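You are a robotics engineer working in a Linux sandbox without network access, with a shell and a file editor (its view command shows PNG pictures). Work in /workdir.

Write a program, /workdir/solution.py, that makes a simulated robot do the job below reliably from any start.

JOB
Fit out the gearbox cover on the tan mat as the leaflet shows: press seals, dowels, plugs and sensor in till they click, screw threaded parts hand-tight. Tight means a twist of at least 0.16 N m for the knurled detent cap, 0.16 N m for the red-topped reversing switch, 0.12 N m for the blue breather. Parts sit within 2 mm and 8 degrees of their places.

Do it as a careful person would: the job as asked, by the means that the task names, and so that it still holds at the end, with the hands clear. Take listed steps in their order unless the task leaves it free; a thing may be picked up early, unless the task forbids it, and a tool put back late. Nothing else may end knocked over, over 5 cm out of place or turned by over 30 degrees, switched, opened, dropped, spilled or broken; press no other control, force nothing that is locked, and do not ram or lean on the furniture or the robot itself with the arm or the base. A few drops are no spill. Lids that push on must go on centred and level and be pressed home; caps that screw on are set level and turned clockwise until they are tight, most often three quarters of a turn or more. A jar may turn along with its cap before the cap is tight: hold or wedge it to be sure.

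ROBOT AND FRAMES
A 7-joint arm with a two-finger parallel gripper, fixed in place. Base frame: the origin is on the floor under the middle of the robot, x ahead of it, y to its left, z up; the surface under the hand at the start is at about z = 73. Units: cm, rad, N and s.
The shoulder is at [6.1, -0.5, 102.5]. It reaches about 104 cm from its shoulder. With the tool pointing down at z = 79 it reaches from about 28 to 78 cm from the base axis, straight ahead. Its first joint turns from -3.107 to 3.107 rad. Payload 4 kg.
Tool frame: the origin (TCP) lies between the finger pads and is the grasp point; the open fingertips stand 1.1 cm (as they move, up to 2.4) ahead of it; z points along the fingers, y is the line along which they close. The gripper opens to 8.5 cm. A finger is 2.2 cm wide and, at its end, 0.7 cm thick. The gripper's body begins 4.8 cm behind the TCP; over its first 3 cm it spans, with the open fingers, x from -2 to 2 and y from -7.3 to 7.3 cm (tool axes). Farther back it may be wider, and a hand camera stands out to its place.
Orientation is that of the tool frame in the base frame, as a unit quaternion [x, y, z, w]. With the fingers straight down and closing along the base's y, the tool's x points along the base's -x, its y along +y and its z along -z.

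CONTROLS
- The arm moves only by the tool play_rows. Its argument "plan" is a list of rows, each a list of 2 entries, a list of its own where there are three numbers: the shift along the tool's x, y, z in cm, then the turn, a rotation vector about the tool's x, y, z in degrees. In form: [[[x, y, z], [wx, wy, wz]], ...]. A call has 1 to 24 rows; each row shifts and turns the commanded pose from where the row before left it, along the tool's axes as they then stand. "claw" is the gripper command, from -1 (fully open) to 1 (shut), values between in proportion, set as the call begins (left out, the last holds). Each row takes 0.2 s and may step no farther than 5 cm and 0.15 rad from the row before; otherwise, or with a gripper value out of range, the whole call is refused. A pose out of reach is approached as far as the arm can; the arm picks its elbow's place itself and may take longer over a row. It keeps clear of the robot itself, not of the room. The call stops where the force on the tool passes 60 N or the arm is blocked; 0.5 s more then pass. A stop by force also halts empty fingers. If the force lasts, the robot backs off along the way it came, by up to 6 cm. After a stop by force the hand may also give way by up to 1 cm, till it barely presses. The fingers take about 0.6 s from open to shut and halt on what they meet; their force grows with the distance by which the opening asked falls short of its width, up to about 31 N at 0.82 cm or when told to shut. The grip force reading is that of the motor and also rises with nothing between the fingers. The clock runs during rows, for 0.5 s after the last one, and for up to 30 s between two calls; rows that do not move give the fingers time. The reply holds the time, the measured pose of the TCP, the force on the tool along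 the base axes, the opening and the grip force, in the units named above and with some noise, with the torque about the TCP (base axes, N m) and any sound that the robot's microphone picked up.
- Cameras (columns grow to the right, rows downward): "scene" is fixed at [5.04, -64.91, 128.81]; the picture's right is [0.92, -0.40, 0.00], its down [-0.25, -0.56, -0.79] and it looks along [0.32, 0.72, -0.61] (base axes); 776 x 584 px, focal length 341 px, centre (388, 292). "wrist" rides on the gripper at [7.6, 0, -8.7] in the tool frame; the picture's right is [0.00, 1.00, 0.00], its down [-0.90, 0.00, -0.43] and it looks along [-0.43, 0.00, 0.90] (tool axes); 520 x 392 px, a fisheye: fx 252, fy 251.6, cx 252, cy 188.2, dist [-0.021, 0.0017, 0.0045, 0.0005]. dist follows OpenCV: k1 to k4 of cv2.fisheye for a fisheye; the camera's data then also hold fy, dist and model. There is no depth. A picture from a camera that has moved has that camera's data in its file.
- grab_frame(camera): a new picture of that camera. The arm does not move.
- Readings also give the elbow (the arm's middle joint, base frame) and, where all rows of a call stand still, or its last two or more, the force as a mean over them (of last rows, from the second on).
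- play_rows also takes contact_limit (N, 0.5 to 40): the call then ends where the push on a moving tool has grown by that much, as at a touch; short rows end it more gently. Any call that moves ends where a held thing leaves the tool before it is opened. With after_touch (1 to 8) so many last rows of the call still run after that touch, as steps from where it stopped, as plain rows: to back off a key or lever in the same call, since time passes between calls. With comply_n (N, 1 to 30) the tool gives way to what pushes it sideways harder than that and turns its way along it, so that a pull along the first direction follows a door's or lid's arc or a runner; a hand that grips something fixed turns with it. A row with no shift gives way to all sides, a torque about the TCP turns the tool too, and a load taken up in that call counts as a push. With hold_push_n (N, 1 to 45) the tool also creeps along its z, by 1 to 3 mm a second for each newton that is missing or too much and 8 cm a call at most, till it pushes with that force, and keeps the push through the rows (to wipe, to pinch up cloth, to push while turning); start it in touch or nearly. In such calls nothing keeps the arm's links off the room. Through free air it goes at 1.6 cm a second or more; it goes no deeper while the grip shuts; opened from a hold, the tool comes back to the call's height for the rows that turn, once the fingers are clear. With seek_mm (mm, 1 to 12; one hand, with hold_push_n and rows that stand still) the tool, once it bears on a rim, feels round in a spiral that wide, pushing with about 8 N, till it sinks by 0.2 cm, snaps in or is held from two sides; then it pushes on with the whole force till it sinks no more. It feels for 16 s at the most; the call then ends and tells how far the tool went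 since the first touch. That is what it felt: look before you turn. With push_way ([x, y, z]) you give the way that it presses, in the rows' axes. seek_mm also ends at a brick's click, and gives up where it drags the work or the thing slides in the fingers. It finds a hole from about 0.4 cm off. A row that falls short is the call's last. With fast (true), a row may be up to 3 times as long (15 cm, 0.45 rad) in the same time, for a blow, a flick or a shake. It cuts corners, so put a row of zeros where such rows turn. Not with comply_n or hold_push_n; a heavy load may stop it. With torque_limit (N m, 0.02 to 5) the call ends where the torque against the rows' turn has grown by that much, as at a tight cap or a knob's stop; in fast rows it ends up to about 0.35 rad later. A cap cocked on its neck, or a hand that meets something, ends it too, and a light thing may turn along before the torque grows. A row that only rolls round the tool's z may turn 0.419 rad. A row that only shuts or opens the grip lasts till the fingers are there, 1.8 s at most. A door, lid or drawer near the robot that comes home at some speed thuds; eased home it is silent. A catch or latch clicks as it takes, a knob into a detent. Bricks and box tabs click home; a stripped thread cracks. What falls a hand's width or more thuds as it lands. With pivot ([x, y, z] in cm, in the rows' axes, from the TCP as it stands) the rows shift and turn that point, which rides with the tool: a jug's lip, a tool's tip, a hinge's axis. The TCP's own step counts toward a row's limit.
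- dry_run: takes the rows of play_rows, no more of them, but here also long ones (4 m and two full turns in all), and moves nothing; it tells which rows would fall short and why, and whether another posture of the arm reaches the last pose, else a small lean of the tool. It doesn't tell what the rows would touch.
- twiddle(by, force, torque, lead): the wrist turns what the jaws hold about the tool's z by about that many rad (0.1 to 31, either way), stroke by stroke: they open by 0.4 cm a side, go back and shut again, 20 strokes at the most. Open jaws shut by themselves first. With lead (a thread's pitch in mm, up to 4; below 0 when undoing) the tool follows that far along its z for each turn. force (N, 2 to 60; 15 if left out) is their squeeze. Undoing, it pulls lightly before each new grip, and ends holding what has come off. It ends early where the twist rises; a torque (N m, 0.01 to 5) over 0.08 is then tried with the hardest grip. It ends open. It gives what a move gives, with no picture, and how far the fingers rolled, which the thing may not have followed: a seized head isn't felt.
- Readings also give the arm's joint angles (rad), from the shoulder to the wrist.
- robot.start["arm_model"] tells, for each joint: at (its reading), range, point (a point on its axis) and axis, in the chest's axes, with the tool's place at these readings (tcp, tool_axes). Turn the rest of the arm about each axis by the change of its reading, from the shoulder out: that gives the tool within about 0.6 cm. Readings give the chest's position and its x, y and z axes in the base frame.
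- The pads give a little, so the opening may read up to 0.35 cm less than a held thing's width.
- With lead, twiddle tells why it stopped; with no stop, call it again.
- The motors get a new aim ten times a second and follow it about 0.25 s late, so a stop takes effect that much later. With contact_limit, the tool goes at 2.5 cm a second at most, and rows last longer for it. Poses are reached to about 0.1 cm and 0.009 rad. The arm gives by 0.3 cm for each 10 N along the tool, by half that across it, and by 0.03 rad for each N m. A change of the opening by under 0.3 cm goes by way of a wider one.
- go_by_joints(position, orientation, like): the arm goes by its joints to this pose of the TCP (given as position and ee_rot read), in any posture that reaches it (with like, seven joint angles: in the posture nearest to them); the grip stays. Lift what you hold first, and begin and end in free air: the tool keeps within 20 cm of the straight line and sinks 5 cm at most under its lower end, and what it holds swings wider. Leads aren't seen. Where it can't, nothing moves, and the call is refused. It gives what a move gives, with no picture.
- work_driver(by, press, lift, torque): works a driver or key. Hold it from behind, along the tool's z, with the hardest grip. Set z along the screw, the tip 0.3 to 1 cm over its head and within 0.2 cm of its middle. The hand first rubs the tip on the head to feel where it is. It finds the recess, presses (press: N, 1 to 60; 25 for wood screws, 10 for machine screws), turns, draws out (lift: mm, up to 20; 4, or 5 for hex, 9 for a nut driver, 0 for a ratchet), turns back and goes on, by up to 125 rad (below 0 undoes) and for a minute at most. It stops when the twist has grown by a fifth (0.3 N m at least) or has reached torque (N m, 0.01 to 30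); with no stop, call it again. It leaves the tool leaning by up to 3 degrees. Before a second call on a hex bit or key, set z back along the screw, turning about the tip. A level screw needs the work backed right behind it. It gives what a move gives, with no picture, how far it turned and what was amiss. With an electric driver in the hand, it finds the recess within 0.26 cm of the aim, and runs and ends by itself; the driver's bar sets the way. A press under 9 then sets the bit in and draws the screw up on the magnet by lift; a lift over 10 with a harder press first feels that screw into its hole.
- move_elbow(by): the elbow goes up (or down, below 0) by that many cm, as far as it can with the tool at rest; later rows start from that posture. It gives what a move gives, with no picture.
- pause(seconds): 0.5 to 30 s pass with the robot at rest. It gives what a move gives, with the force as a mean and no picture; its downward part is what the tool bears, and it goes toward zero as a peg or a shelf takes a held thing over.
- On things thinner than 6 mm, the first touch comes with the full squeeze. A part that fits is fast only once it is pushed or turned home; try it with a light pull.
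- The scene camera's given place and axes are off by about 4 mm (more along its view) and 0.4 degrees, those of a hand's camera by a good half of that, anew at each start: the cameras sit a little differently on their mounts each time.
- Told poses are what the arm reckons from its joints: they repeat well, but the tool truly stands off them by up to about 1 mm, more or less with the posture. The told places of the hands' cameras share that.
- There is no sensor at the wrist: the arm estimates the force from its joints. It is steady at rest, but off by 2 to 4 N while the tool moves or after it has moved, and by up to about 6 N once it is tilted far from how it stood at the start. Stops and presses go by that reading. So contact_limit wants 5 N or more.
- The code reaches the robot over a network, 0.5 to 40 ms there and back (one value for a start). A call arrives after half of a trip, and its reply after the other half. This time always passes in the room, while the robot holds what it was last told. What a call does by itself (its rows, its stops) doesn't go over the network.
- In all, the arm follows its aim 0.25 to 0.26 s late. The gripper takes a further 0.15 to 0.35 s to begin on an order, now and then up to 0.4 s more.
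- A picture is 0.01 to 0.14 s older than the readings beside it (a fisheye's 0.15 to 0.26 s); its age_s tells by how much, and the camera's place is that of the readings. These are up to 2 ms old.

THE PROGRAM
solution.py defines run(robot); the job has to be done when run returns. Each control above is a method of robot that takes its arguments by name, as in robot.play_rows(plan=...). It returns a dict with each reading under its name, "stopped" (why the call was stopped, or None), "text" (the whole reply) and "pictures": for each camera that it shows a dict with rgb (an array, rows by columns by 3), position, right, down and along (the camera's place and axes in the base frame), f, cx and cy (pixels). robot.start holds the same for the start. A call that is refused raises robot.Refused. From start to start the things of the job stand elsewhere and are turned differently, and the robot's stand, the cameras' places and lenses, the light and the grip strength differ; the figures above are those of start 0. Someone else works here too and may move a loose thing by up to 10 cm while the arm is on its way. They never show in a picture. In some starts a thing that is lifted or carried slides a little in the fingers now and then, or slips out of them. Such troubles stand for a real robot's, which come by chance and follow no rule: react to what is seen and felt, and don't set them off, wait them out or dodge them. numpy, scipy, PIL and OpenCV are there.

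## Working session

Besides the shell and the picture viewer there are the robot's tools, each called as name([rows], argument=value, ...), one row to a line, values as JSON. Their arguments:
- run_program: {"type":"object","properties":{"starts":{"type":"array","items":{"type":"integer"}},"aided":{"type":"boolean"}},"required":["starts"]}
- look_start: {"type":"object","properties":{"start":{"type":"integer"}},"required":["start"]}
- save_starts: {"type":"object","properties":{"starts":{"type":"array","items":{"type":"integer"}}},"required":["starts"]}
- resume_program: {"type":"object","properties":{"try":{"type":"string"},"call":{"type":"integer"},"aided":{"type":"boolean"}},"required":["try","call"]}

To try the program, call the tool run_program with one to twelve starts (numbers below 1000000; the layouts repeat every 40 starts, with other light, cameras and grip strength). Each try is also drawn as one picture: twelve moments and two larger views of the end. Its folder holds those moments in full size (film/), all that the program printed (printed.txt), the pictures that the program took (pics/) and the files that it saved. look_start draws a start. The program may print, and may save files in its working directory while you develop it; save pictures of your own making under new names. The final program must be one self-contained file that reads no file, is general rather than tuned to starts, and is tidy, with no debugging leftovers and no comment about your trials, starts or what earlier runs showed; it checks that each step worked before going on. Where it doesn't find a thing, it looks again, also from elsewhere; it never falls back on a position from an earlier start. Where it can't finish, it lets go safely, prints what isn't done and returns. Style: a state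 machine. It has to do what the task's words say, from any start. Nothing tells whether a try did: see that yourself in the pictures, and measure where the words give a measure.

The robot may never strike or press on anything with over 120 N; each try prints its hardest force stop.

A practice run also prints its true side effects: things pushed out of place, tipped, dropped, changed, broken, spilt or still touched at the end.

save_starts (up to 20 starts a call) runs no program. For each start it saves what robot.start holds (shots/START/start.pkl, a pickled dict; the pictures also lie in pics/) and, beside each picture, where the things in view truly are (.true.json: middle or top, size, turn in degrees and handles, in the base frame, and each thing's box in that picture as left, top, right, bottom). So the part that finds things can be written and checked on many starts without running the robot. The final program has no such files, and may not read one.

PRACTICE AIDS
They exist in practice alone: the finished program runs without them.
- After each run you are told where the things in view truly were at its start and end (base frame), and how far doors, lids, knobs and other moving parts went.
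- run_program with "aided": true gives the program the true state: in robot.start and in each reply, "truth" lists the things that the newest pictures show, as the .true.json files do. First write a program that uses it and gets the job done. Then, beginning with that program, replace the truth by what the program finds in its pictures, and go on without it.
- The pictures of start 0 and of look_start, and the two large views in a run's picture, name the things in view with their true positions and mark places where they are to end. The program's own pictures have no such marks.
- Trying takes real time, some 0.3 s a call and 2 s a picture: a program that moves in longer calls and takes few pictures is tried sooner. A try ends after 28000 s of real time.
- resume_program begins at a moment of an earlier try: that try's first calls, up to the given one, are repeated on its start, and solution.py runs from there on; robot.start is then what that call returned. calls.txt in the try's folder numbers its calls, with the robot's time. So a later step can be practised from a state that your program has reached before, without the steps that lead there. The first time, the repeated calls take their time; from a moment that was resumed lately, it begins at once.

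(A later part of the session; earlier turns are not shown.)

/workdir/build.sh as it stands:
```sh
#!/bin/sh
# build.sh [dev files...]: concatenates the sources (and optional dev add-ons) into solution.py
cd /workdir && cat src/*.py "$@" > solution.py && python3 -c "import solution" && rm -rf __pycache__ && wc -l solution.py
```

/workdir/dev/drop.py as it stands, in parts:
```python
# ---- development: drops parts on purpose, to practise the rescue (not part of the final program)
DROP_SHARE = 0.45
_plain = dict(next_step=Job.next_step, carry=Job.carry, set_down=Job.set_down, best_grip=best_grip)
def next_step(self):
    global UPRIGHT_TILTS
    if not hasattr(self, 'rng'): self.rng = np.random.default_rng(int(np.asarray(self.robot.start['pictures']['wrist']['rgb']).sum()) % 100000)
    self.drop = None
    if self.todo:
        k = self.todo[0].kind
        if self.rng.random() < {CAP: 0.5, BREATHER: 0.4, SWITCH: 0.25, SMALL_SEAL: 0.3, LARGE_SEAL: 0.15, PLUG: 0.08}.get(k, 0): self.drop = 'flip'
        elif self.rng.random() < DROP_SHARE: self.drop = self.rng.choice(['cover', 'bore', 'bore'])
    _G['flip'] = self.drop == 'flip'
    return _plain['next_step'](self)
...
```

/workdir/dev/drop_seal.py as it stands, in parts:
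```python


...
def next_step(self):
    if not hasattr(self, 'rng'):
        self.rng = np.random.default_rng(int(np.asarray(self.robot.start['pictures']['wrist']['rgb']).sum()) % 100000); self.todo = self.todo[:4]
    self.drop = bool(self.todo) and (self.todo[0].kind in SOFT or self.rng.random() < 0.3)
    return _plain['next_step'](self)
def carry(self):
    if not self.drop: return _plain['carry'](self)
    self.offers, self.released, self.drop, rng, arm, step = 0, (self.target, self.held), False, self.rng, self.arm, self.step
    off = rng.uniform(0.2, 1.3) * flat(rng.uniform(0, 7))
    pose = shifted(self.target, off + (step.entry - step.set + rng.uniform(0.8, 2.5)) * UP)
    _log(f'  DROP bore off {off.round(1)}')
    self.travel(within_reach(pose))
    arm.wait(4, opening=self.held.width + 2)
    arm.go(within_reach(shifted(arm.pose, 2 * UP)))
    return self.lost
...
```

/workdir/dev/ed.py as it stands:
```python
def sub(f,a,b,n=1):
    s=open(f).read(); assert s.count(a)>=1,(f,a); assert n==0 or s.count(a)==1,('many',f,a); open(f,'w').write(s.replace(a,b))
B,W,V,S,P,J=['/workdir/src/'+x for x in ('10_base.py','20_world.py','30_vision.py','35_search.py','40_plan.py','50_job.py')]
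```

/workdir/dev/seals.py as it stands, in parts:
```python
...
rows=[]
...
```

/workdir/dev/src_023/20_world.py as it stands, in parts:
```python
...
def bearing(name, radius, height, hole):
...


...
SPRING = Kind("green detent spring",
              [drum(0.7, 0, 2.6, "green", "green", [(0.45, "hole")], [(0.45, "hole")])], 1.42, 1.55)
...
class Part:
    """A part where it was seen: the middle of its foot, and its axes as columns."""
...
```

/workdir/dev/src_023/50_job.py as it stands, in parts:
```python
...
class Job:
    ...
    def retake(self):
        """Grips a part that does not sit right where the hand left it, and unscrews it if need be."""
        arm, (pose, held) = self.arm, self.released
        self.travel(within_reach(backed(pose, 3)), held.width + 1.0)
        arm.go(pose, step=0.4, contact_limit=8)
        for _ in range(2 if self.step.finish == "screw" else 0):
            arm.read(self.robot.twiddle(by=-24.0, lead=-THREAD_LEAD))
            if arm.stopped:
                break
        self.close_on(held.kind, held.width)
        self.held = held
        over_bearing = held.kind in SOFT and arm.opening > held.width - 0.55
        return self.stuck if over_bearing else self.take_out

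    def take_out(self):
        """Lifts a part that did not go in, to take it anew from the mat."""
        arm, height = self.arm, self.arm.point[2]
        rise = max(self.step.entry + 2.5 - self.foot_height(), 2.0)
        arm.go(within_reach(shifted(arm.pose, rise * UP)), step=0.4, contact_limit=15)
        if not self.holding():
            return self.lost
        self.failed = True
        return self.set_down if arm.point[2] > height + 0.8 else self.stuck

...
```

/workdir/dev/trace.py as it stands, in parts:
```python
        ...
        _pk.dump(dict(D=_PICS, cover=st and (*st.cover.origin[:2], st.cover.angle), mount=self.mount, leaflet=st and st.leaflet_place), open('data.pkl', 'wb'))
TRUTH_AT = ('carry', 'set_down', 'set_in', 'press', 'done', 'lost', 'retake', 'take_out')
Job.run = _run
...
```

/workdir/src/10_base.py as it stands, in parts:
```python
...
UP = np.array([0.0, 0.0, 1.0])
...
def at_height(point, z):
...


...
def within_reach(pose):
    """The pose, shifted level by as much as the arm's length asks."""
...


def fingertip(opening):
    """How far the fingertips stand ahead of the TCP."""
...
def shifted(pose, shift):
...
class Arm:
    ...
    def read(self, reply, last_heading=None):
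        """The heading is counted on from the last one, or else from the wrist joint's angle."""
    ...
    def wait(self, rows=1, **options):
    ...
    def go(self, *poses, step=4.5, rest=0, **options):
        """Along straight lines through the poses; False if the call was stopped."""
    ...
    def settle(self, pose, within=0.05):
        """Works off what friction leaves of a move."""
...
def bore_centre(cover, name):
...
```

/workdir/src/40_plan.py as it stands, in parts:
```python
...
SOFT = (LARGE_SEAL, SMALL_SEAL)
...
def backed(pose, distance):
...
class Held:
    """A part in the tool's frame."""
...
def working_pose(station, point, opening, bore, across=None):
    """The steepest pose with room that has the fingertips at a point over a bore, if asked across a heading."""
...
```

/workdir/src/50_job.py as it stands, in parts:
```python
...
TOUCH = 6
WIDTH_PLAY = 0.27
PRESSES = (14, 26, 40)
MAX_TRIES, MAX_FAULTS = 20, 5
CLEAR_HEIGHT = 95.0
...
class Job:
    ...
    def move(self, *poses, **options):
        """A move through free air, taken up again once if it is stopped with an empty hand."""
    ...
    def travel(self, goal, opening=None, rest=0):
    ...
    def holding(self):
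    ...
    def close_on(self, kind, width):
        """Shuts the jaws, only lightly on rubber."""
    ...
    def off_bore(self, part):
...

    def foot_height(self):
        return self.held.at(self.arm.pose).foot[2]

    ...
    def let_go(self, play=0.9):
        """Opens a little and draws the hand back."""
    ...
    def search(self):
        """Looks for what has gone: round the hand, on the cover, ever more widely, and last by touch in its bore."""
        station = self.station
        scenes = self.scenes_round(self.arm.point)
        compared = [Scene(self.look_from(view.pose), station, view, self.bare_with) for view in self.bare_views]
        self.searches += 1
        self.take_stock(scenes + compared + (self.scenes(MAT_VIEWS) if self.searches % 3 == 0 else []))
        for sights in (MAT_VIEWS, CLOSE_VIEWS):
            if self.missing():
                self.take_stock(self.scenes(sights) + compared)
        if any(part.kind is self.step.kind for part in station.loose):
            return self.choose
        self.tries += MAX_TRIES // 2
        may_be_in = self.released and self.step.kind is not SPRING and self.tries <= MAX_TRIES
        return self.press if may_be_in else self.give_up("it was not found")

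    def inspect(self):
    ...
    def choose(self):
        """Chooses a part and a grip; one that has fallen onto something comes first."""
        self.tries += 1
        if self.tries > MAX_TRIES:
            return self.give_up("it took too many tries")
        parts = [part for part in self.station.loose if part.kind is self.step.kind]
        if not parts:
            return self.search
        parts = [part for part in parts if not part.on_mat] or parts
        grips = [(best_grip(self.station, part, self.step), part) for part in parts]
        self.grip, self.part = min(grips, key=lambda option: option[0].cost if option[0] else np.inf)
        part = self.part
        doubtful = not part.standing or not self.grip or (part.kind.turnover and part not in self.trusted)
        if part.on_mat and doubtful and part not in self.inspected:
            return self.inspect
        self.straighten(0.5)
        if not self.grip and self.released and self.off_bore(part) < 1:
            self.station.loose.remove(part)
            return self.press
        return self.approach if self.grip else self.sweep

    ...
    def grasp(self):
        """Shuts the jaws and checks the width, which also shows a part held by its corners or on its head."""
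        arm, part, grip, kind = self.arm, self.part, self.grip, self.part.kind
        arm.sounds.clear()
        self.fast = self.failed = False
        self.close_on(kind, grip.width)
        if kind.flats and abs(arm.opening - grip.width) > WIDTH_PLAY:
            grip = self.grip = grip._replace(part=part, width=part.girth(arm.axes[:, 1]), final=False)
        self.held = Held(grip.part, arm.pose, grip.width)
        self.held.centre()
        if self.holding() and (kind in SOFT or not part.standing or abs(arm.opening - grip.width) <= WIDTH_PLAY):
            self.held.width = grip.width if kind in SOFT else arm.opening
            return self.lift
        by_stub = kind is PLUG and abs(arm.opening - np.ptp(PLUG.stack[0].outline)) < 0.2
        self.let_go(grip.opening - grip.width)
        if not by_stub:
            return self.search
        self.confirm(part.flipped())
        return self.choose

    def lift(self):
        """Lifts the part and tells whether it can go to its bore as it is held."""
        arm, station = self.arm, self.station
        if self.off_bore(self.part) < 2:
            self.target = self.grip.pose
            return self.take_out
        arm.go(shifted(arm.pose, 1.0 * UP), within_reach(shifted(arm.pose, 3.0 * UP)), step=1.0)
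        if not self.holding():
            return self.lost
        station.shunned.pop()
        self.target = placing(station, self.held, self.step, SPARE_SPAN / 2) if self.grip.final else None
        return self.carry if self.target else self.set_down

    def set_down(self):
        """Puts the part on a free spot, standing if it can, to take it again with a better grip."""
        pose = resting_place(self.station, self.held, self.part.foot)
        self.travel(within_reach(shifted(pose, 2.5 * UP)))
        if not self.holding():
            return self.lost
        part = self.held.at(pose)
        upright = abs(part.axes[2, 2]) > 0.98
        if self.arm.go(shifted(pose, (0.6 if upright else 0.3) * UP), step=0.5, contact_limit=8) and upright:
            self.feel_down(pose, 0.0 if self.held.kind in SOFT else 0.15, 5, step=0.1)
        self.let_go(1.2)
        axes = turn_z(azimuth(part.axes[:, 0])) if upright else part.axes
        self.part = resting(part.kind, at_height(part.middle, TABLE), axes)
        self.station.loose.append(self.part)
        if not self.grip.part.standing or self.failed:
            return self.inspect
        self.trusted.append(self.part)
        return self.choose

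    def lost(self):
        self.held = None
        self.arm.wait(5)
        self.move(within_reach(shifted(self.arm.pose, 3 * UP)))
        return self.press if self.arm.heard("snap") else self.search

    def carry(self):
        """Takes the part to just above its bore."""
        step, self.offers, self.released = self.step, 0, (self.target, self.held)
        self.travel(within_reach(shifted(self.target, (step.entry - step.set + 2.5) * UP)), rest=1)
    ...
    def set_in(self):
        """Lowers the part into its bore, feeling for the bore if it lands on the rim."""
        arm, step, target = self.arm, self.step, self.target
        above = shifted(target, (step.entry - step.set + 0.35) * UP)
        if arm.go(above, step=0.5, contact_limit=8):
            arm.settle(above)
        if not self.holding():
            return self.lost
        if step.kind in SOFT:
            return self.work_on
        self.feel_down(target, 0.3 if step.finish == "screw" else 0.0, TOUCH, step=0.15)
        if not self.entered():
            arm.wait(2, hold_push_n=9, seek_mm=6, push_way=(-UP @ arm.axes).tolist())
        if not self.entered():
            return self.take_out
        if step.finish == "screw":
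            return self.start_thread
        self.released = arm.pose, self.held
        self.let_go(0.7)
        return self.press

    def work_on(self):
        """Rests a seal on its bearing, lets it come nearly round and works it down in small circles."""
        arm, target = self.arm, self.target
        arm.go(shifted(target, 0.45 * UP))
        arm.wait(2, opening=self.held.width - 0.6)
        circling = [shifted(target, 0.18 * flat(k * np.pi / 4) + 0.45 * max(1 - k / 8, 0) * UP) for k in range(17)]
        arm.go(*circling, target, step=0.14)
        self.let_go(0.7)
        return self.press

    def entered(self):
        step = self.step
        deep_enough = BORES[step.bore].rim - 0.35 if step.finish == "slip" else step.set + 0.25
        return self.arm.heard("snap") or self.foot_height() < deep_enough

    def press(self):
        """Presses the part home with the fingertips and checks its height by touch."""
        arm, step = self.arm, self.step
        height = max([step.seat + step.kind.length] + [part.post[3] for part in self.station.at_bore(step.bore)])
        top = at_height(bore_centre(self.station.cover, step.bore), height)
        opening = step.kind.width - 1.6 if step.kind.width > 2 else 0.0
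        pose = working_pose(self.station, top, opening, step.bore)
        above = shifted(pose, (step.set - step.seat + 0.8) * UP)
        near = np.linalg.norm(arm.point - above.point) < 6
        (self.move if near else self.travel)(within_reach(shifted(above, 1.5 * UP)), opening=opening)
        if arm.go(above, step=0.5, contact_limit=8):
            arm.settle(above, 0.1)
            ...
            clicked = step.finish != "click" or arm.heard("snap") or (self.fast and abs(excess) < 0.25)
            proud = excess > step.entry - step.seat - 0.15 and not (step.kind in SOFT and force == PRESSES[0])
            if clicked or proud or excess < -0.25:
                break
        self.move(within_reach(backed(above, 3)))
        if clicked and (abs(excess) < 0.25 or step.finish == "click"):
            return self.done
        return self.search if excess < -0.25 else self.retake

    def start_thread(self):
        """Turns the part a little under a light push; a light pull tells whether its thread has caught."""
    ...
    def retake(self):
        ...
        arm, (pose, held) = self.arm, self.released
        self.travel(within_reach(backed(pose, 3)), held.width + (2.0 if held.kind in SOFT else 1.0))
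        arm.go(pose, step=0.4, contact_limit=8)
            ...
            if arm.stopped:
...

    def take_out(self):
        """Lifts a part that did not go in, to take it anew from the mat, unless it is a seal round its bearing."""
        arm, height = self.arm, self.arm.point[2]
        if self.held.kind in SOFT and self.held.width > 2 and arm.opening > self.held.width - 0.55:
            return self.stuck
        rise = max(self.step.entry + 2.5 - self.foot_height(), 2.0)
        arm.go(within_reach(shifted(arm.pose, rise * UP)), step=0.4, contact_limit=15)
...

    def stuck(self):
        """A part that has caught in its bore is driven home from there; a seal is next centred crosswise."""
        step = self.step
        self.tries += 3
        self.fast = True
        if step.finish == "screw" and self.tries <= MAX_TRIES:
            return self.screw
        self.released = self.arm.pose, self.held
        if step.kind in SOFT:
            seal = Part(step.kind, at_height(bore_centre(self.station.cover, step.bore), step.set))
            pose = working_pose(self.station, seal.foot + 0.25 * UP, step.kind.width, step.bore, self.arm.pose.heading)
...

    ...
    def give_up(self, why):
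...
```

```bash
cd /workdir; cat > /tmp/e.py <<'E'
exec(open('/workdir/dev/ed.py').read())
sub(J,'''        """Lifts a part that did not go in, to take it anew from the mat, unless it is a seal round its bearing."""
        arm, height = self.arm, self.arm.point[2]
        if self.held.kind in SOFT and self.held.width > 2 and arm.opening > self.held.width - 0.55:
            return self.stuck
''','''        """Lifts a part that did not go in, to take it anew from the mat."""
        arm, height = self.arm, self.arm.point[2]
''')
sub(J,'''        step = self.step
        self.tries += 3
        self.fast = True
        if step.finish == "screw" and self.tries <= MAX_TRIES:
            return self.screw
        self.released = self.arm.pose, self.held
        if step.kind in SOFT:
            seal = Part(step.kind, at_height(bore_centre(self.station.cover, step.bore), step.set))
            pose = working_pose(self.station, seal.foot + 0.25 * UP, step.kind.width, step.bore, self.arm.pose.heading)
            self.released = pose, Held(seal, pose, step.kind.width)
        self.let_go()
''','''        self.tries += 3
        self.fast = self.step.kind not in SOFT
        if self.step.finish == "screw" and self.tries <= MAX_TRIES:
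            return self.screw
        self.released = self.arm.pose, self.held
        self.let_go()
''')
sub(J,'''        """A part that has caught in its bore is driven home from there; a seal is next centred crosswise."""''','''        """A part that has caught in its bore is driven home from there."""''')
sub(J,'''held.width + (2.0 if held.kind in SOFT else 1.0))''','''held.width + 1.0)''')
sub(J,'''        if self.off_bore(self.part) < 2:''','''        if self.off_bore(self.part) < 2 and not self.part.on_mat:''')
sub(J,''' and not self.part.on_mat:
            self.target = self.grip.pose''',''':
            self.target = self.grip.pose''')
sub(J,'''        self.close_on(kind, grip.width)
        if kind.flats''','''        self.close_on(kind, grip.width)
        for _ in range(4):
            if kind in SOFT and not part.on_mat and arm.squeeze > HARD_SQUEEZE:
                arm.wait(3, opening=grip.opening)
                arm.go(shifted(arm.pose, 0.35 * UP))
                self.close_on(kind, grip.width)
        if kind.flats''')
sub(J,'''        """Shuts the jaws and checks the width, which also shows a part held by its corners or on its head."""''',
'''        """Shuts the jaws and checks the width, which also shows a part held by its corners or on its head.

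        A fallen seal that feels hard has something inside it, and is taken higher up.
        """''')
sub(J,"WIDTH_PLAY = 0.27\n","WIDTH_PLAY = 0.27\nHARD_SQUEEZE = 8\n")
sub(J,"if not self.grip.part.standing or self.failed:","if self.failed or not self.grip.part.standing:")
sub(J,'''    def lost(self):
        self.held = None
        self.arm.wait(5)
''','''    def lost(self):
        """Makes sure that the part has left the hand."""
        self.arm.wait(5)
        if self.holding() and self.tries <= MAX_TRIES:
            self.tries, self.failed = self.tries + 1, True
            self.move(within_reach(shifted(self.arm.pose, 3 * UP)), step=0.4, contact_limit=15)
            return self.set_down
        self.held = None
''')
sub(J,'''        self.tries += MAX_TRIES // 2
        may_be_in = self.released and self.step.kind is not SPRING and self.tries <= MAX_TRIES
        return self.press if may_be_in else self.give_up("it was not found")
''','''        self.tries += MAX_TRIES // 3
        may_be_in = self.released and self.step.kind is not SPRING and self.tries <= MAX_TRIES
        return self.reseating() if may_be_in else self.give_up("it was not found")
''')
sub(J,'''        if not self.grip and self.released and self.off_bore(part) < 1:
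            self.station.loose.remove(part)
            return self.press
''','''        if self.released and self.off_bore(part) < 1 and (not self.grip or part.kind in SOFT and not self.offers):
            self.station.loose.remove(part)
            return self.reseating()
''')
sub(J,'''    def foot_height(self):''','''    def reseating(self):
        """The state that deals with a part which has fallen into its own bore."""
        return self.recentre if self.step.kind in SOFT else self.press

    def foot_height(self):''')
sub(J,'''            proud = excess > step.entry - step.seat - 0.15 and not (step.kind in SOFT and force == PRESSES[0])
            if clicked or proud or excess < -0.25:
                break
''','''            if clicked or not -0.25 <= excess <= step.entry - step.seat + (0.3 if step.kind in SOFT else -0.15):
                break
''')
sub(J,'''        return self.search if excess < -0.25 else self.retake

''','''        if step.kind in SOFT:
            return self.search if excess < -0.25 or self.offers > 1 else self.recentre
        return self.search if excess < -0.25 else self.retake

    def recentre(self):
        """Brings a seal that sits askew on its bearing to the middle, by two light pinches across each other."""
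        arm, step, heading = self.arm, self.step, None
        self.offers += 1
        wide = step.kind.width + 2.4
        tips = bore_centre(self.station.cover, step.bore) + (0.25 + fingertip(step.kind.width) - fingertip(wide)) * UP
        for _ in range(2):
            pose = working_pose(self.station, tips, wide, step.bore, heading)
            self.travel(within_reach(backed(pose, 3)), wide)
            if arm.go(pose, step=0.4, contact_limit=8):
                arm.settle(pose)
            arm.wait(4, opening=step.kind.width - 0.5)
            arm.wait(3, opening=wide)
            self.let_go()
            heading = pose.heading
        return self.press

''')
E
python /tmp/e.py; ./build.sh dev/trace.py dev/drop_seal.py; python dev/seals.py '02[23]_*' | sed 's/.*|//' | tr '\n' ';'
```

```text
2103 solution.py
 0.57s done; 0.58s done; 0.41s done; 0.48s done; 0.71s done; 0.59s done; 0.65s done; 0.04s done; 0.66s done; 0.57s done; 0.02s done; 0.64s done; 0.08s done; 0.79 0.77 retake; 0.72s done; 0.33s done; 0.25s done; 0.12 done; 0.37s done; 0.79 0.08s done; 0.30s done; 0.27s done; 0.75s done; 0.07s done; 0.67s done; 1.22 1.09 0.60s done; 0.49s done; 0.59s done; 0.79s done; 0.57s done; 0.52s done; 0.67s done; 0.62s done; 0.43s done; 0.73s done; 0.61s done; 1.32 0.78s done; 0.65s done; 0.47s done; 0.56s done; 0.49s done; 0.82s done; 0.56s done; 0.68s done; 0.59s done; 0.69s done; 0.54s done;
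```

```bash
cd /workdir; cat > /tmp/e.py <<'E'
exec(open('/workdir/dev/ed.py').read())
sub(J,'''            if clicked or not -0.25 <= excess <= step.entry - step.seat + (0.3 if step.kind in SOFT else -0.15):
                break
''','''            proud = excess > step.entry - step.seat - 0.15 and not (step.kind in SOFT and force == PRESSES[0])
            if clicked or proud or excess < -0.25:
                break
''')
sub(J,'''        if step.kind in SOFT:
            return self.search if excess < -0.25 or self.offers > 1 else self.recentre
        return self.search if excess < -0.25 else self.retake
''','''        if excess < -0.25 or (step.kind in SOFT and self.offers > 1):
            return self.search
        return self.recentre if step.kind in SOFT else self.retake
''')
E
python /tmp/e.py; sed -i "s/TRUTH_AT = ('carry', /TRUTH_AT = ('recentre', 'carry', /" dev/trace.py; sed -i 's/ or self.rng.random() < 0.3)/)/; s/rng.uniform(0.2, 1.3)/rng.uniform(0.15, 1.0)/' dev/drop_seal.py;  ./build.sh dev/trace.py dev/drop_seal.py
```

```text
2104 solution.py
```

run_program(starts=[264,265,266,267,270,271,273,253], aided=true)

```text
start 264: the program ran to its end; ended at 772 s after 404 calls; force stops 0; side effects: none; picture: runs/026_start264/film.png
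truly, at the start (base frame, cm): large ball bearing middle [26.5, 28.5, 73.8], turned -21.0 degrees; small ball bearing middle [54.3, -3.5, 73.7], turned 101.0 degrees; detent plunger middle [39.8, 7.6, 74.9], turned 86.0 degrees; green detent spring middle [55.6, 3.8, 74.3], turned 124.0 degrees; large oil seal middle [38.0, 36.2, 73.6], turned -60.0 degrees; small oil seal middle [66.3, -14.8, 73.6], turned -136.0 degrees; hollow dowel middle [40.2, 42.5, 74.1], turned -178.0 degrees; hollow dowel middle [43.5, 12.6, 74.1], turned 87.0 degrees; yellow port plug middle [45.1, 46.4, 73.8], turned -36.0 degrees; yellow port plug middle [33.8, 14.0, 73.8], turned -40.0 degrees; yellow port plug middle [35.6, 19.1, 73.8], turned -36.0 degrees; knurled detent cap middle [32.5, 25.4, 74.3], turned -42.0 degrees; black speed sensor middle [79.9, 6.4, 75.2], turned -1.0 degrees; red-topped reversing switch middle [89.6, 15.2, 74.6], turned -15.0 degrees; blue breather middle [79.8, -3.6, 74.7], turned 131.0 degrees; planet gear middle [21.6, 48.4, 74.2], turned 42.0 degrees
truly, at the end (base frame, cm): large ball bearing middle [48.5, 25.5, 77.0], turned -7.0 degrees; small ball bearing middle [55.8, 22.8, 76.9], turned 131.0 degrees; detent plunger middle [39.8, 7.6, 74.9], turned 86.0 degrees; green detent spring middle [55.6, 3.8, 74.3], turned 124.0 degrees; large oil seal middle [48.5, 25.6, 77.5], turned -87.0 degrees; small oil seal middle [55.9, 22.8, 77.5], turned 126.0 degrees; hollow dowel middle [40.2, 42.5, 74.1], turned -178.0 degrees; hollow dowel middle [43.5, 12.6, 74.1], turned 87.0 degrees; yellow port plug middle [45.1, 46.4, 73.8], turned -36.0 degrees; yellow port plug middle [33.8, 14.0, 73.8], turned -40.0 degrees; yellow port plug middle [35.6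, 19.1, 73.8], turned -36.0 degrees; knurled detent cap middle [32.5, 25.4, 74.3], turned -42.0 degrees; black speed sensor middle [79.9, 6.4, 75.2], turned -1.0 degrees; red-topped reversing switch middle [89.6, 15.2, 74.6], turned -15.0 degrees; blue breather middle [79.8, -3.6, 74.7], turned 131.0 degrees; gearbox cover leaflet middle [69.7, 34.3, 86.3], turned -45.0 degrees
All parts are fitted.

start 265: the program ran to its end; ended at 372 s after 213 calls; force stops 0; side effects: none; picture: runs/026_start265/film.png
truly, at the start (base frame, cm): large ball bearing middle [19.6, 47.2, 73.8], turned 47.0 degrees; small ball bearing middle [46.3, 8.0, 73.7], turned 103.0 degrees; detent plunger middle [55.2, 2.7, 74.9], turned 93.0 degrees; green detent spring middle [40.7, 43.9, 74.3], turned -44.0 degrees; large oil seal middle [31.6, 46.7, 73.6], turned 41.0 degrees; small oil seal middle [63.3, -3.8, 73.6], turned 53.0 degrees; hollow dowel middle [24.2, 40.9, 74.1], turned 73.0 degrees; hollow dowel middle [65.8, 5.0, 74.1], turned -169.0 degrees; yellow port plug middle [32.4, 24.2, 73.8], turned -145.0 degrees; yellow port plug middle [18.0, 33.5, 73.8], turned -96.0 degrees; yellow port plug middle [39.3, 14.6, 73.8], turned 48.0 degrees; knurled detent cap middle [36.9, 61.0, 74.3], turned -8.0 degrees; black speed sensor middle [52.9, -2.9, 75.2], turned 148.0 degrees; red-topped reversing switch middle [70.6, 12.0, 74.6], turned 96.0 degrees; blue breather middle [71.3, 4.0, 74.7], turned 127.0 degrees; gearbox cover leaflet middle [64.7, 39.8, 86.3], turned -45.0 degrees
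truly, at the end (base frame, cm): large ball bearing middle [41.4, 32.7, 77.0], turned 15.0 degrees; small ball bearing middle [48.8, 29.9, 76.9], turned 121.0 degrees; detent plunger middle [55.2, 2.7, 74.9], turned 93.0 degrees; green detent spring middle [40.7, 43.9, 74.3], turned -44.0 degrees; large oil seal middle [41.4, 32.7, 77.5], turned 34.0 degrees; small oil seal middle [48.8, 29.8, 77.5], turned 9.0 degrees; hollow dowel middle [24.2, 40.9, 74.1], turned 73.0 degrees; hollow dowel middle [65.8, 5.0, 74.1], turned -169.0 degrees; yellow port plug middle [32.4, 24.2, 73.8], turned -145.0 degrees; yellow port plug middle [18.0, 33.5, 73.8], turned -96.0 degrees; yellow port plug middle [39.3, 14.6, 73.8], turned 48.0 degrees; knurled detent cap middle [36.9, 61.0, 74.3], turned -8.0 degrees; black speed sensor middle [52.9, -2.9, 75.2], turned 148.0 degrees; red-topped reversing switch middle [70.6, 12.0, 74.6], turned 96.0 degrees; blue breather middle [71.3, 4.0, 74.7], turned 127.0 degrees; gearbox cover leaflet middle [64.7, 39.8, 86.3], turned -45.0 degrees
All parts are fitted.

start 266: the program ran to its end; ended at 418 s after 231 calls; force stops 0; side effects: none; picture: runs/026_start266/film.png
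truly, at the start (base frame, cm): large ball bearing middle [49.0, 66.6, 73.8], turned 150.0 degrees; small ball bearing middle [42.4, 27.0, 73.7], turned -74.0 degrees; detent plunger middle [64.1, 5.1, 74.9], turned 128.0 degrees; green detent spring middle [65.2, 20.8, 74.3], turned 17.0 degrees; large oil seal middle [38.3, 59.0, 73.6], turned 1.0 degrees; small oil seal middle [71.9, 11.3, 73.6], turned -47.0 degrees; hollow dowel middle [44.4, 32.5, 74.1], turned 122.0 degrees; hollow dowel middle [62.9, 17.3, 74.1], turned 157.0 degrees; yellow port plug middle [33.0, 41.9, 73.8], turned -149.0 degrees; yellow port plug middle [25.3, 50.3, 73.8], turned 37.0 degrees; yellow port plug middle [53.7, 21.0, 73.8], turned -56.0 degrees; knurled detent cap middle [34.4, 49.0, 74.3], turned -35.0 degrees; black speed sensor middle [49.2, 31.0, 75.2], turned -74.0 degrees; red-topped reversing switch middle [88.8, 25.5, 74.6], turned 119.0 degrees; blue breather middle [64.8, 12.9, 74.7], turned -123.0 degrees
truly, at the end (base frame, cm): large ball bearing middle [52.0, 43.3, 77.0], turned 119.0 degrees; small ball bearing middle [59.4, 40.5, 76.9], turned -75.0 degrees; detent plunger middle [64.1, 5.1, 74.9], turned 128.0 degrees; green detent spring middle [65.2, 20.8, 74.3], turned 17.0 degrees; large oil seal middle [52.0, 43.3, 77.5], turned -16.0 degrees; small oil seal middle [59.4, 40.4, 77.5], turned -28.0 degrees; hollow dowel middle [44.4, 32.5, 74.1], turned 122.0 degrees; hollow dowel middle [62.9, 17.3, 74.1], turned 157.0 degrees; yellow port plug middle [33.0, 41.9, 73.8], turned -149.0 degrees; yellow port plug middle [25.3, 50.3, 73.8], turned 37.0 degrees; yellow port plug middle [53.7, 21.0, 73.8], turned -56.0 degrees; knurled detent cap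 middle [34.4, 49.0, 74.3], turned -35.0 degrees; black speed sensor middle [49.2, 31.0, 75.2], turned -74.0 degrees; red-topped reversing switch middle [88.8, 25.5, 74.6], turned 119.0 degrees; blue breather middle [64.8, 12.9, 74.7], turned -123.0 degrees; gearbox cover leaflet middle [74.7, 51.1, 86.3], turned -44.0 degrees
All parts are fitted.

start 267: the program ran to its end; ended at 686 s after 357 calls; force stops 0; side effects: none; picture: runs/026_start267/film.png
truly, at the start (base frame, cm): large ball bearing middle [30.4, 37.8, 73.8], turned 68.0 degrees; small ball bearing middle [54.9, 5.5, 73.7], turned 16.0 degrees; detent plunger middle [41.9, 16.4, 74.9], turned -3.0 degrees; green detent spring middle [36.6, 25.1, 74.3], turned -61.0 degrees; large oil seal middle [25.0, 54.7, 73.6], turned 167.0 degrees; small oil seal middle [60.1, 0.7, 73.6], turned -165.0 degrees; hollow dowel middle [38.3, 42.7, 74.1], turned -124.0 degrees; hollow dowel middle [71.0, 14.6, 74.1], turned 34.0 degrees; yellow port plug middle [30.7, 47.5, 73.8], turned 43.0 degrees; yellow port plug middle [20.7, 42.0, 73.8], turned -4.0 degrees; yellow port plug middle [43.6, 22.4, 73.8], turned 102.0 degrees; knurled detent cap middle [35.9, 55.3, 74.3], turned -87.0 degrees; black speed sensor middle [30.5, 24.1, 75.2], turned 52.0 degrees; red-topped reversing switch middle [47.0, 13.8, 74.6], turned 176.0 degrees; blue breather middle [71.2, 6.2, 74.7], turned -1.0 degrees
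truly, at the end (base frame, cm): large ball bearing middle [45.0, 36.2, 77.0], turned 52.0 degrees; small ball bearing middle [52.4, 33.4, 76.9], turned 47.0 degrees; detent plunger middle [41.9, 16.4, 74.9], turned -3.0 degrees; green detent spring middle [36.6, 25.1, 74.3], turned -61.0 degrees; large oil seal middle [45.0, 36.2, 77.5], turned 97.0 degrees; small oil seal middle [52.3, 33.4, 77.5], turned -160.0 degrees; hollow dowel middle [38.3, 42.7, 74.1], turned -124.0 degrees; hollow dowel middle [71.0, 14.6, 74.1], turned 34.0 degrees; yellow port plug middle [30.7, 47.5, 73.8], turned 43.0 degrees; yellow port plug middle [20.7, 42.0, 73.8], turned -4.0 degrees; yellow port plug middle [43.6, 22.4, 73.8], turned 102.0 degrees; knurled detent cap middle [35.9, 55.3, 74.3], turned -87.0 degrees; black speed sensor middle [30.5, 24.1, 75.2], turned 52.0 degrees; red-topped reversing switch middle [47.0, 13.8, 74.6], turned 176.0 degrees; blue breather middle [71.2, 6.2, 74.7], turned -1.0 degrees; gearbox cover leaflet middle [67.5, 44.0, 86.3], turned -46.0 degrees
All parts are fitted.

start 270: the program ran to its end; ended at 389 s after 210 calls; force stops 0; side effects: none; picture: runs/026_start270/film.png
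truly, at the start (base frame, cm): large ball bearing middle [25.1, 46.3, 73.8], turned -110.0 degrees; small ball bearing middle [55.4, 5.2, 73.7], turned -97.0 degrees; detent plunger middle [57.8, 0.3, 74.9], turned 65.0 degrees; green detent spring middle [25.4, 29.6, 74.3], turned -60.0 degrees; large oil seal middle [26.3, 59.7, 73.6], turned -155.0 degrees; small oil seal middle [65.3, 6.2, 73.6], turned -153.0 degrees; hollow dowel middle [42.4, 11.7, 74.1], turned 39.0 degrees; hollow dowel middle [68.6, 16.8, 74.1], turned 51.0 degrees; yellow port plug middle [12.3, 50.1, 73.8], turned -177.0 degrees; yellow port plug middle [22.9, 26.1, 73.8], turned -48.0 degrees; yellow port plug middle [18.3, 32.0, 73.8], turned -70.0 degrees; knurled detent cap middle [36.7, 62.3, 74.3], turned -121.0 degrees; black speed sensor middle [36.0, 16.7, 75.2], turned -15.0 degrees; red-topped reversing switch middle [57.5, 19.5, 74.6], turned 41.0 degrees; blue breather middle [76.0, 27.7, 74.7], turned -40.0 degrees; bronze planet bush middle [1.4, 50.9, 74.2], turned 170.0 degrees
truly, at the end (base frame, cm): large ball bearing middle [37.9, 36.2, 77.0], turned -128.0 degrees; small ball bearing middle [45.3, 33.4, 76.9], turned 11.0 degrees; detent plunger middle [57.8, 0.3, 74.9], turned 65.0 degrees; green detent spring middle [25.4, 29.6, 74.3], turned -60.0 degrees; large oil seal middle [37.9, 36.2, 77.5], turned 179.0 degrees; small oil seal middle [45.3, 33.4, 77.5], turned 33.0 degrees; hollow dowel middle [42.4, 11.7, 74.1], turned 39.0 degrees; hollow dowel middle [68.6, 16.8, 74.1], turned 51.0 degrees; yellow port plug middle [12.3, 50.1, 73.8], turned -177.0 degrees; yellow port plug middle [22.9, 26.1, 73.8], turned -48.0 degrees; yellow port plug middle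 [18.3, 32.0, 73.8], turned -70.0 degrees; knurled detent cap middle [36.7, 62.3, 74.3], turned -121.0 degrees; black speed sensor middle [36.0, 16.7, 75.2], turned -15.0 degrees; red-topped reversing switch middle [57.5, 19.5, 74.6], turned 41.0 degrees; blue breather middle [76.0, 27.7, 74.7], turned -40.0 degrees; gearbox cover leaflet middle [58.4, 46.0, 86.3], turned -44.0 degrees
All parts are fitted.

start 271: the program ran to its end; ended at 449 s after 221 calls; force stops 0; side effects: none; picture: runs/026_start271/film.png
truly, at the start (base frame, cm): large ball bearing middle [51.6, 39.1, 73.8], turned 69.0 degrees; small ball bearing middle [55.1, 2.5, 73.7], turned -168.0 degrees; detent plunger middle [44.1, 15.1, 74.9], turned 32.0 degrees; green detent spring middle [32.5, 26.5, 74.3], turned -127.0 degrees; large oil seal middle [38.6, 30.7, 73.6], turned -52.0 degrees; small oil seal middle [85.4, -1.1, 73.6], turned -94.0 degrees; hollow dowel middle [30.1, 37.9, 74.1], turned -124.0 degrees; hollow dowel middle [48.4, 13.3, 74.1], turned 72.0 degrees; yellow port plug middle [46.8, 33.2, 73.8], turned 128.0 degrees; yellow port plug middle [33.1, 19.9, 73.8], turned 97.0 degrees; yellow port plug middle [60.2, -1.5, 73.8], turned 139.0 degrees; knurled detent cap middle [37.7, 45.2, 74.3], turned -143.0 degrees; black speed sensor middle [55.6, 11.2, 75.2], turned -140.0 degrees; red-topped reversing switch middle [46.0, 9.4, 74.6], turned -120.0 degrees; blue breather middle [77.4, -7.1, 74.7], turned 171.0 degrees; bronze planet bush middle [14.2, 46.7, 74.2], turned -76.0 degrees
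truly, at the end (base frame, cm): large ball bearing middle [55.5, 25.6, 77.0], turned 52.0 degrees; small ball bearing middle [62.9, 22.8, 76.9], turned -143.0 degrees; detent plunger middle [44.1, 15.1, 74.9], turned 32.0 degrees; green detent spring middle [32.5, 26.5, 74.3], turned -127.0 degrees; large oil seal middle [55.6, 25.6, 77.5], turned -66.0 degrees; small oil seal middle [62.9, 22.8, 77.5], turned -96.0 degrees; hollow dowel middle [30.1, 37.9, 74.1], turned -124.0 degrees; hollow dowel middle [48.4, 13.3, 74.1], turned 72.0 degrees; yellow port plug middle [46.8, 33.2, 73.8], turned 128.0 degrees; yellow port plug middle [33.1, 19.9, 73.8], turned 97.0 degrees; yellow port plug middle [60.2, -1.5, 73.8], turned 139.0 degrees; knurled detent cap middle [37.7, 45.2, 74.3], turned -143.0 degrees; black speed sensor middle [55.6, 11.2, 75.2], turned -140.0 degrees; red-topped reversing switch middle [46.0, 9.4, 74.6], turned -120.0 degrees; blue breather middle [77.4, -7.1, 74.7], turned 171.0 degrees; gearbox cover leaflet middle [76.8, 34.3, 86.3], turned -45.0 degrees
All parts are fitted.

start 273: the program ran to its end; ended at 443 s after 242 calls; force stops 0; side effects: none; picture: runs/026_start273/film.png
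truly, at the start (base frame, cm): large ball bearing middle [48.4, 56.4, 73.8], turned -162.0 degrees; small ball bearing middle [59.6, 16.2, 73.7], turned -76.0 degrees; detent plunger middle [85.2, 27.6, 74.9], turned 54.0 degrees; green detent spring middle [53.7, 20.6, 74.3], turned 20.0 degrees; large oil seal middle [38.7, 54.8, 73.6], turned -49.0 degrees; small oil seal middle [81.2, 18.7, 73.6], turned 136.0 degrees; hollow dowel middle [27.5, 40.9, 74.1], turned 153.0 degrees; hollow dowel middle [36.2, 33.0, 74.1], turned -84.0 degrees; yellow port plug middle [28.1, 47.7, 73.8], turned 19.0 degrees; yellow port plug middle [34.4, 39.3, 73.8], turned 31.0 degrees; yellow port plug middle [20.5, 51.2, 73.8], turned 29.0 degrees; knurled detent cap middle [49.6, 71.2, 74.3], turned 143.0 degrees; black speed sensor middle [64.7, 5.7, 75.2], turned -28.0 degrees; red-topped reversing switch middle [66.9, 23.3, 74.6], turned -158.0 degrees; blue breather middle [87.9, 22.6, 74.7], turned -50.0 degrees; bronze planet bush middle [15.6, 58.0, 74.2], turned 170.0 degrees
truly, at the end (base frame, cm): large ball bearing middle [52.1, 43.3, 77.0], turned -172.0 degrees; small ball bearing middle [59.4, 40.5, 76.9], turned -24.0 degrees; detent plunger middle [85.2, 27.6, 74.9], turned 54.0 degrees; green detent spring middle [53.7, 20.6, 74.3], turned 20.0 degrees; large oil seal middle [52.0, 43.3, 77.5], turned -59.0 degrees; small oil seal middle [59.4, 40.4, 77.5], turned 124.0 degrees; hollow dowel middle [27.5, 40.9, 74.1], turned 153.0 degrees; hollow dowel middle [36.2, 33.0, 74.1], turned -84.0 degrees; yellow port plug middle [28.1, 47.7, 73.8], turned 19.0 degrees; yellow port plug middle [34.4, 39.3, 73.8], turned 31.0 degrees; yellow port plug middle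 [20.5, 51.2, 73.8], turned 29.0 degrees; knurled detent cap middle [49.6, 71.2, 74.3], turned 143.0 degrees; black speed sensor middle [64.7, 5.7, 75.2], turned -28.0 degrees; red-topped reversing switch middle [66.9, 23.3, 74.6], turned -158.0 degrees; blue breather middle [87.9, 22.6, 74.7], turned -50.0 degrees; gearbox cover leaflet middle [73.5, 53.2, 86.3], turned -45.0 degrees
All parts are fitted.

start 253: the program ran to its end; ended at 481 s after 271 calls; force stops 0; side effects: none; picture: runs/026_start253/film.png
truly, at the start (base frame, cm): large ball bearing middle [42.9, 40.9, 73.8], turned 5.0 degrees; small ball bearing middle [70.9, 1.1, 73.7], turned -85.0 degrees; detent plunger middle [79.0, 11.8, 74.9], turned 105.0 degrees; green detent spring middle [47.7, 31.2, 74.3], turned -160.0 degrees; large oil seal middle [62.9, 64.5, 73.6], turned -148.0 degrees; small oil seal middle [84.1, -2.8, 73.6], turned -46.0 degrees; hollow dowel middle [41.4, 49.5, 74.1], turned -37.0 degrees; hollow dowel middle [87.5, 1.3, 74.1], turned 107.0 degrees; yellow port plug middle [51.7, 27.3, 73.8], turned 177.0 degrees; yellow port plug middle [32.0, 39.7, 73.8], turned 32.0 degrees; yellow port plug middle [52.8, 55.3, 73.8], turned 26.0 degrees; knurled detent cap middle [39.7, 31.1, 74.3], turned 97.0 degrees; black speed sensor middle [56.6, 19.8, 75.2], turned 57.0 degrees; red-topped reversing switch middle [68.2, 12.9, 74.6], turned -141.0 degrees; blue breather middle [78.7, 1.1, 74.7], turned 127.0 degrees; bronze planet bush middle [26.2, 47.4, 74.2], turned 170.0 degrees
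truly, at the end (base frame, cm): large ball bearing middle [62.7, 32.6, 77.0], turned -17.0 degrees; small ball bearing middle [70.0, 29.9, 76.9], turned -60.0 degrees; detent plunger middle [79.0, 11.8, 74.9], turned 105.0 degrees; green detent spring middle [47.7, 31.2, 74.3], turned -160.0 degrees; large oil seal middle [62.7, 32.7, 77.5], turned 157.0 degrees; small oil seal middle [70.0, 29.8, 77.5], turned -32.0 degrees; hollow dowel middle [41.4, 49.5, 74.1], turned -37.0 degrees; hollow dowel middle [87.5, 1.3, 74.1], turned 107.0 degrees; yellow port plug middle [51.7, 27.3, 73.8], turned 177.0 degrees; yellow port plug middle [32.0, 39.7, 73.8], turned 32.0 degrees; yellow port plug middle [52.8, 55.3, 73.8], turned 26.0 degrees; knurled detent cap middle [39.7, 31.1, 74.3], turned 97.0 degrees; black speed sensor middle [56.6, 19.8, 75.2], turned 57.0 degrees; red-topped reversing switch middle [68.2, 12.9, 74.6], turned -141.0 degrees; blue breather middle [78.7, 1.1, 74.7], turned 127.0 degrees; gearbox cover leaflet middle [84.1, 41.9, 86.3], turned -43.0 degrees
All parts are fitted.
```

```bash
cd /workdir; cat > dev/flow.sh <<'E'
#!/bin/bash
for d in runs/$1; do echo "${d##*start}: $(grep -E '^[a-zGR]|DROP' $d/log.txt | awk '{print $1}' | tr '\n' ' ' | sed -e 's/choose approach pick grasp lift/P/g' -e 's/find_cover survey//' -e 's/next_step/|/g' -e 's/carry set_in/C/g' -e 's/P C \(work_on \|start_thread screw \)\?press done/./g' -e 's/P set_down \./:/g' -e 's/ | /|/g')"; done
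E
chmod +x dev/flow.sh; dev/flow.sh '026_*'; for d in runs/026_*; do grep -A14 "^recentre" $d/log.txt | grep -E "TRUTH" | head -0; awk '/^recentre/{r=1} r&&/TRUTH recentre/{s=$0} r&&/TRUTH press/{print s, "->", $0; r=0}' $d/log.txt | sed -e 's/  TRUTH [a-z]* \[[^]]*\] yaw [-0-9.]*//g' -e 's/ z \[[^]]*\]//g'; done
```

```text
253: |.|.|P set_down P carry DROP lost search P take_out set_down inspect .|P set_down P carry DROP lost search recentre press done|finish report 
264: |.|.|P carry DROP lost search choose recentre press recentre press search P take_out lost search P take_out lost search P take_out set_down inspect .|P carry DROP lost search recentre press done|finish report 
265: |.|.|P carry DROP lost search choose recentre press done|P carry DROP lost search P take_out set_down inspect .|finish report 
266: |:|.|P carry DROP lost search choose recentre press done|P carry DROP lost search P take_out set_down inspect .|finish report 
267: |.|.|P carry DROP lost search P take_out lost search P take_out set_down inspect choose approach pick grasp search choose inspect P lost search choose inspect .|P carry DROP lost search recentre press done|finish report 
270: |.|.|P carry DROP lost search choose recentre press done|P carry DROP lost search P take_out set_down inspect .|finish report 
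271: |.|.|P carry DROP lost search choose recentre press done|P set_down P carry DROP lost search recentre press done|finish report 
273: |.|.|P carry DROP lost search choose recentre press done|P set_down P carry DROP lost search choose sweep pick grasp lift take_out set_down inspect .|finish report 
 tilt 11 from bore [ 0.12 -0.32] ->  tilt 0 from bore [ 0.02 -0.02]
 tilt 16 from bore [-0.73 -0.17] ->  tilt 23 from bore [-0.93 -0.57]
 tilt 23 from bore [-1.03 -0.67] ->  tilt 23 from bore [-0.93 -0.57]
 tilt 12 from bore [-0.19 -0.05] ->  tilt 0 from bore [0.11 0.15]
 tilt 12 from bore [0.54 0.45] ->  tilt 0 from bore [0.04 0.05]
 tilt 13 from bore [0.56 0.49] ->  tilt 0 from bore [-0.04  0.09]
 tilt 0 from bore [ 0.02 -0.06] ->  tilt 0 from bore [ 0.02 -0.06]
 tilt 12 from bore [0.27 0.7 ] ->  tilt 0 from bore [0.07 0.  ]
 tilt 11 from bore [ 0.49 -0.1 ] ->  tilt 0 from bore [-0.01  0.1 ]
 tilt 11 from bore [ 0.04 -0.26] ->  tilt 0 from bore [0.04 0.04]
 tilt 11 from bore [-0.41  0.11] ->  tilt 0 from bore [-0.01 -0.09]
```

```bash
cd /workdir; awk '/^set_down large oil/{p=1} /^work_on/{if(p)exit} p' runs/026_start267/log.txt | grep -v " picture " | sed -e 's/ j \[.*//' -e "s/[{}']//g" -e 's/contact_limit/lim/' | cut -c1-170 | grep -vE "claw: -1.0" | grep -E "TRU|part|missing|^(pick|grasp|lost)|lim|3 claw|heard|left" | head -40
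```

```text
  TRUTH set_down [45.9, 37.5, 78.8] yaw 110.0 tilt 26 z [76.6, 81.1] from bore [0.87 1.21] in hand off [ 0.2  -0.03 -0.14]
   154 t294 4 lim: 8 p[28.89, 38.92, 76.74] f[-2, 0, 2] w4.52 g3.3 
   155 t296 6 lim: 5 p[28.85, 38.87, 76.18] f[-1, -1, 1] w4.52 g3.5 
   156 t297 3 claw: -0.62 p[28.85, 38.86, 76.18] f[-2, 0, 0] w6.88 g0.0 
  missing [] odd []
  TRUE [([29.0, 40.0, 73.6], 0)]
pick large oil seal/large sw 0 tilt -0
  part [29.1  40.03 73.  ] axis [0. 0. 1.] q 1.83 grip cost 0.00 w 5.7 open 7.2 tilt 0
   171 t327 5 lim: 10 p[29.13, 39.92, 75.37] f[-1, 1, 1] w7.2 g0.0 
grasp large oil seal/large sw 0 tilt 0
   175 t330 3 claw: -0.04 p[29.11, 39.98, 75.37] f[-2, -3, -1] w4.41 g0.0 
   176 t332 3 claw: -0.69 p[29.11, 39.98, 75.37] f[-2, -3, -1] w7.2 g0.0 
  missing [] odd []
  TRUE [([24.8, 36.3, 73.6], 0)]
  missing [] odd []
  TRUE [([24.8, 36.3, 73.6], 0)]
pick large oil seal/large sw 15 tilt 0
  part [24.81 36.41 73.  ] axis [0. 0. 1.] q 1.84 grip cost 0.05 w 5.7 open 7.2 tilt 0
   214 t416 5 lim: 10 p[24.84, 36.44, 75.29] f[-3, 0, 1] w7.2 g0.0 
grasp large oil seal/large sw 15 tilt 0
   215 t418 3 claw: -0.04 p[24.84, 36.51, 75.48] f[-3, -1, 2] w4.52 g3.3 
lost large oil seal/large sw 15 tilt 0
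  TRUTH lost [24.8, 36.3, 76.3] yaw 139.0 tilt 0 z [75.6, 76.9] from bore [-2.023e+01  1.000e-02] in hand off [-0.04 -0.04  0.22]
   218 t421 5  p[24.86, 36.42, 78.37] f[-4, 1, 0] w4.41 g0.1 stopped in row 5: the held thing left the tool; the commanded pose is now the measured one
  missing [] odd []
  TRUE [([24.8, 36.3, 73.6], 0)]
  missing [] odd []
  TRUE [([24.8, 36.3, 73.6], 0)]
   241 t481 13 claw: -0.69 p[24.9, 36.4, 81.26] f[-3, -1, 0] w7.24 g0.0 
pick large oil seal/large sw 45 tilt -0
  part [24.87 36.37 73.  ] axis [0. 0. 1.] q 1.83 grip cost 0.16 w 5.7 open 7.2 tilt 0
   245 t485 5 lim: 10 p[24.89, 36.41, 75.34] f[-3, -1, 1] w7.24 g0.0 
grasp large oil seal/large sw 45 tilt 0
   246 t487 3 claw: -0.04 p[24.81, 36.4, 75.43] f[-3, -2, -1] w4.52 g3.4 
  TRUTH carry [24.9, 36.3, 76.6] yaw 158.0 tilt 0 z [75.9, 77.2] from bore [-2.013e+01  1.000e-02] in hand off [-0.02 -0.01 -0.05]
  TRUTH set_in [45.0, 36.3, 80.8] yaw 94.0 tilt 0 z [80.2, 81.4] from bore [-0.03  0.01] in hand off [-0.02 -0.02 -0.02]
   251 t492 5 lim: 8 p[45.03, 36.39, 80.5] f[-1, -2, 0] w4.52 g2.8 
```

```bash
cd /workdir; grep -h -oE "heard: [a-z, ]+" runs/019_*/log.txt runs/02*/log.txt | tr ',' '\n' | sed 's/heard://; s/ //g' | sort | uniq -c; sed -i 's/^    arm.go(within_reach(shifted(arm.pose, 2 \* UP)))$/    arm.go(within_reach(shifted(arm.pose, 3 * UP))); arm.wait(3, opening=0.0)/' dev/drop.py dev/drop_seal.py; grep -n "opening=0.0" dev/drop*.py; sed -i 's/{CAP: 0.5, BREATHER: 0.4, SWITCH: 0.25, SMALL_SEAL: 0.3, LARGE_SEAL: 0.15, PLUG: 0.08}/{CAP: 0.2, BREATHER: 0.2, SWITCH: 0.15, SMALL_SEAL: 0.25, LARGE_SEAL: 0.1, PLUG: 0.05}/; s/DROP_SHARE = 0.45/DROP_SHARE = 0.35/; s/\[.cover., .bore., .bore.\]/["cover", "cover", "mat", "bore", "bore"]/' dev/drop.py; ./build.sh dev/trace.py dev/drop.py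; cp -r src dev/src_027
```

```text
      1 pop
    544 snap
     10 thud
dev/drop.py:43:    arm.go(within_reach(shifted(arm.pose, 3 * UP))); arm.wait(3, opening=0.0)
dev/drop_seal.py:18:    arm.go(within_reach(shifted(arm.pose, 3 * UP))); arm.wait(3, opening=0.0)
2133 solution.py
```

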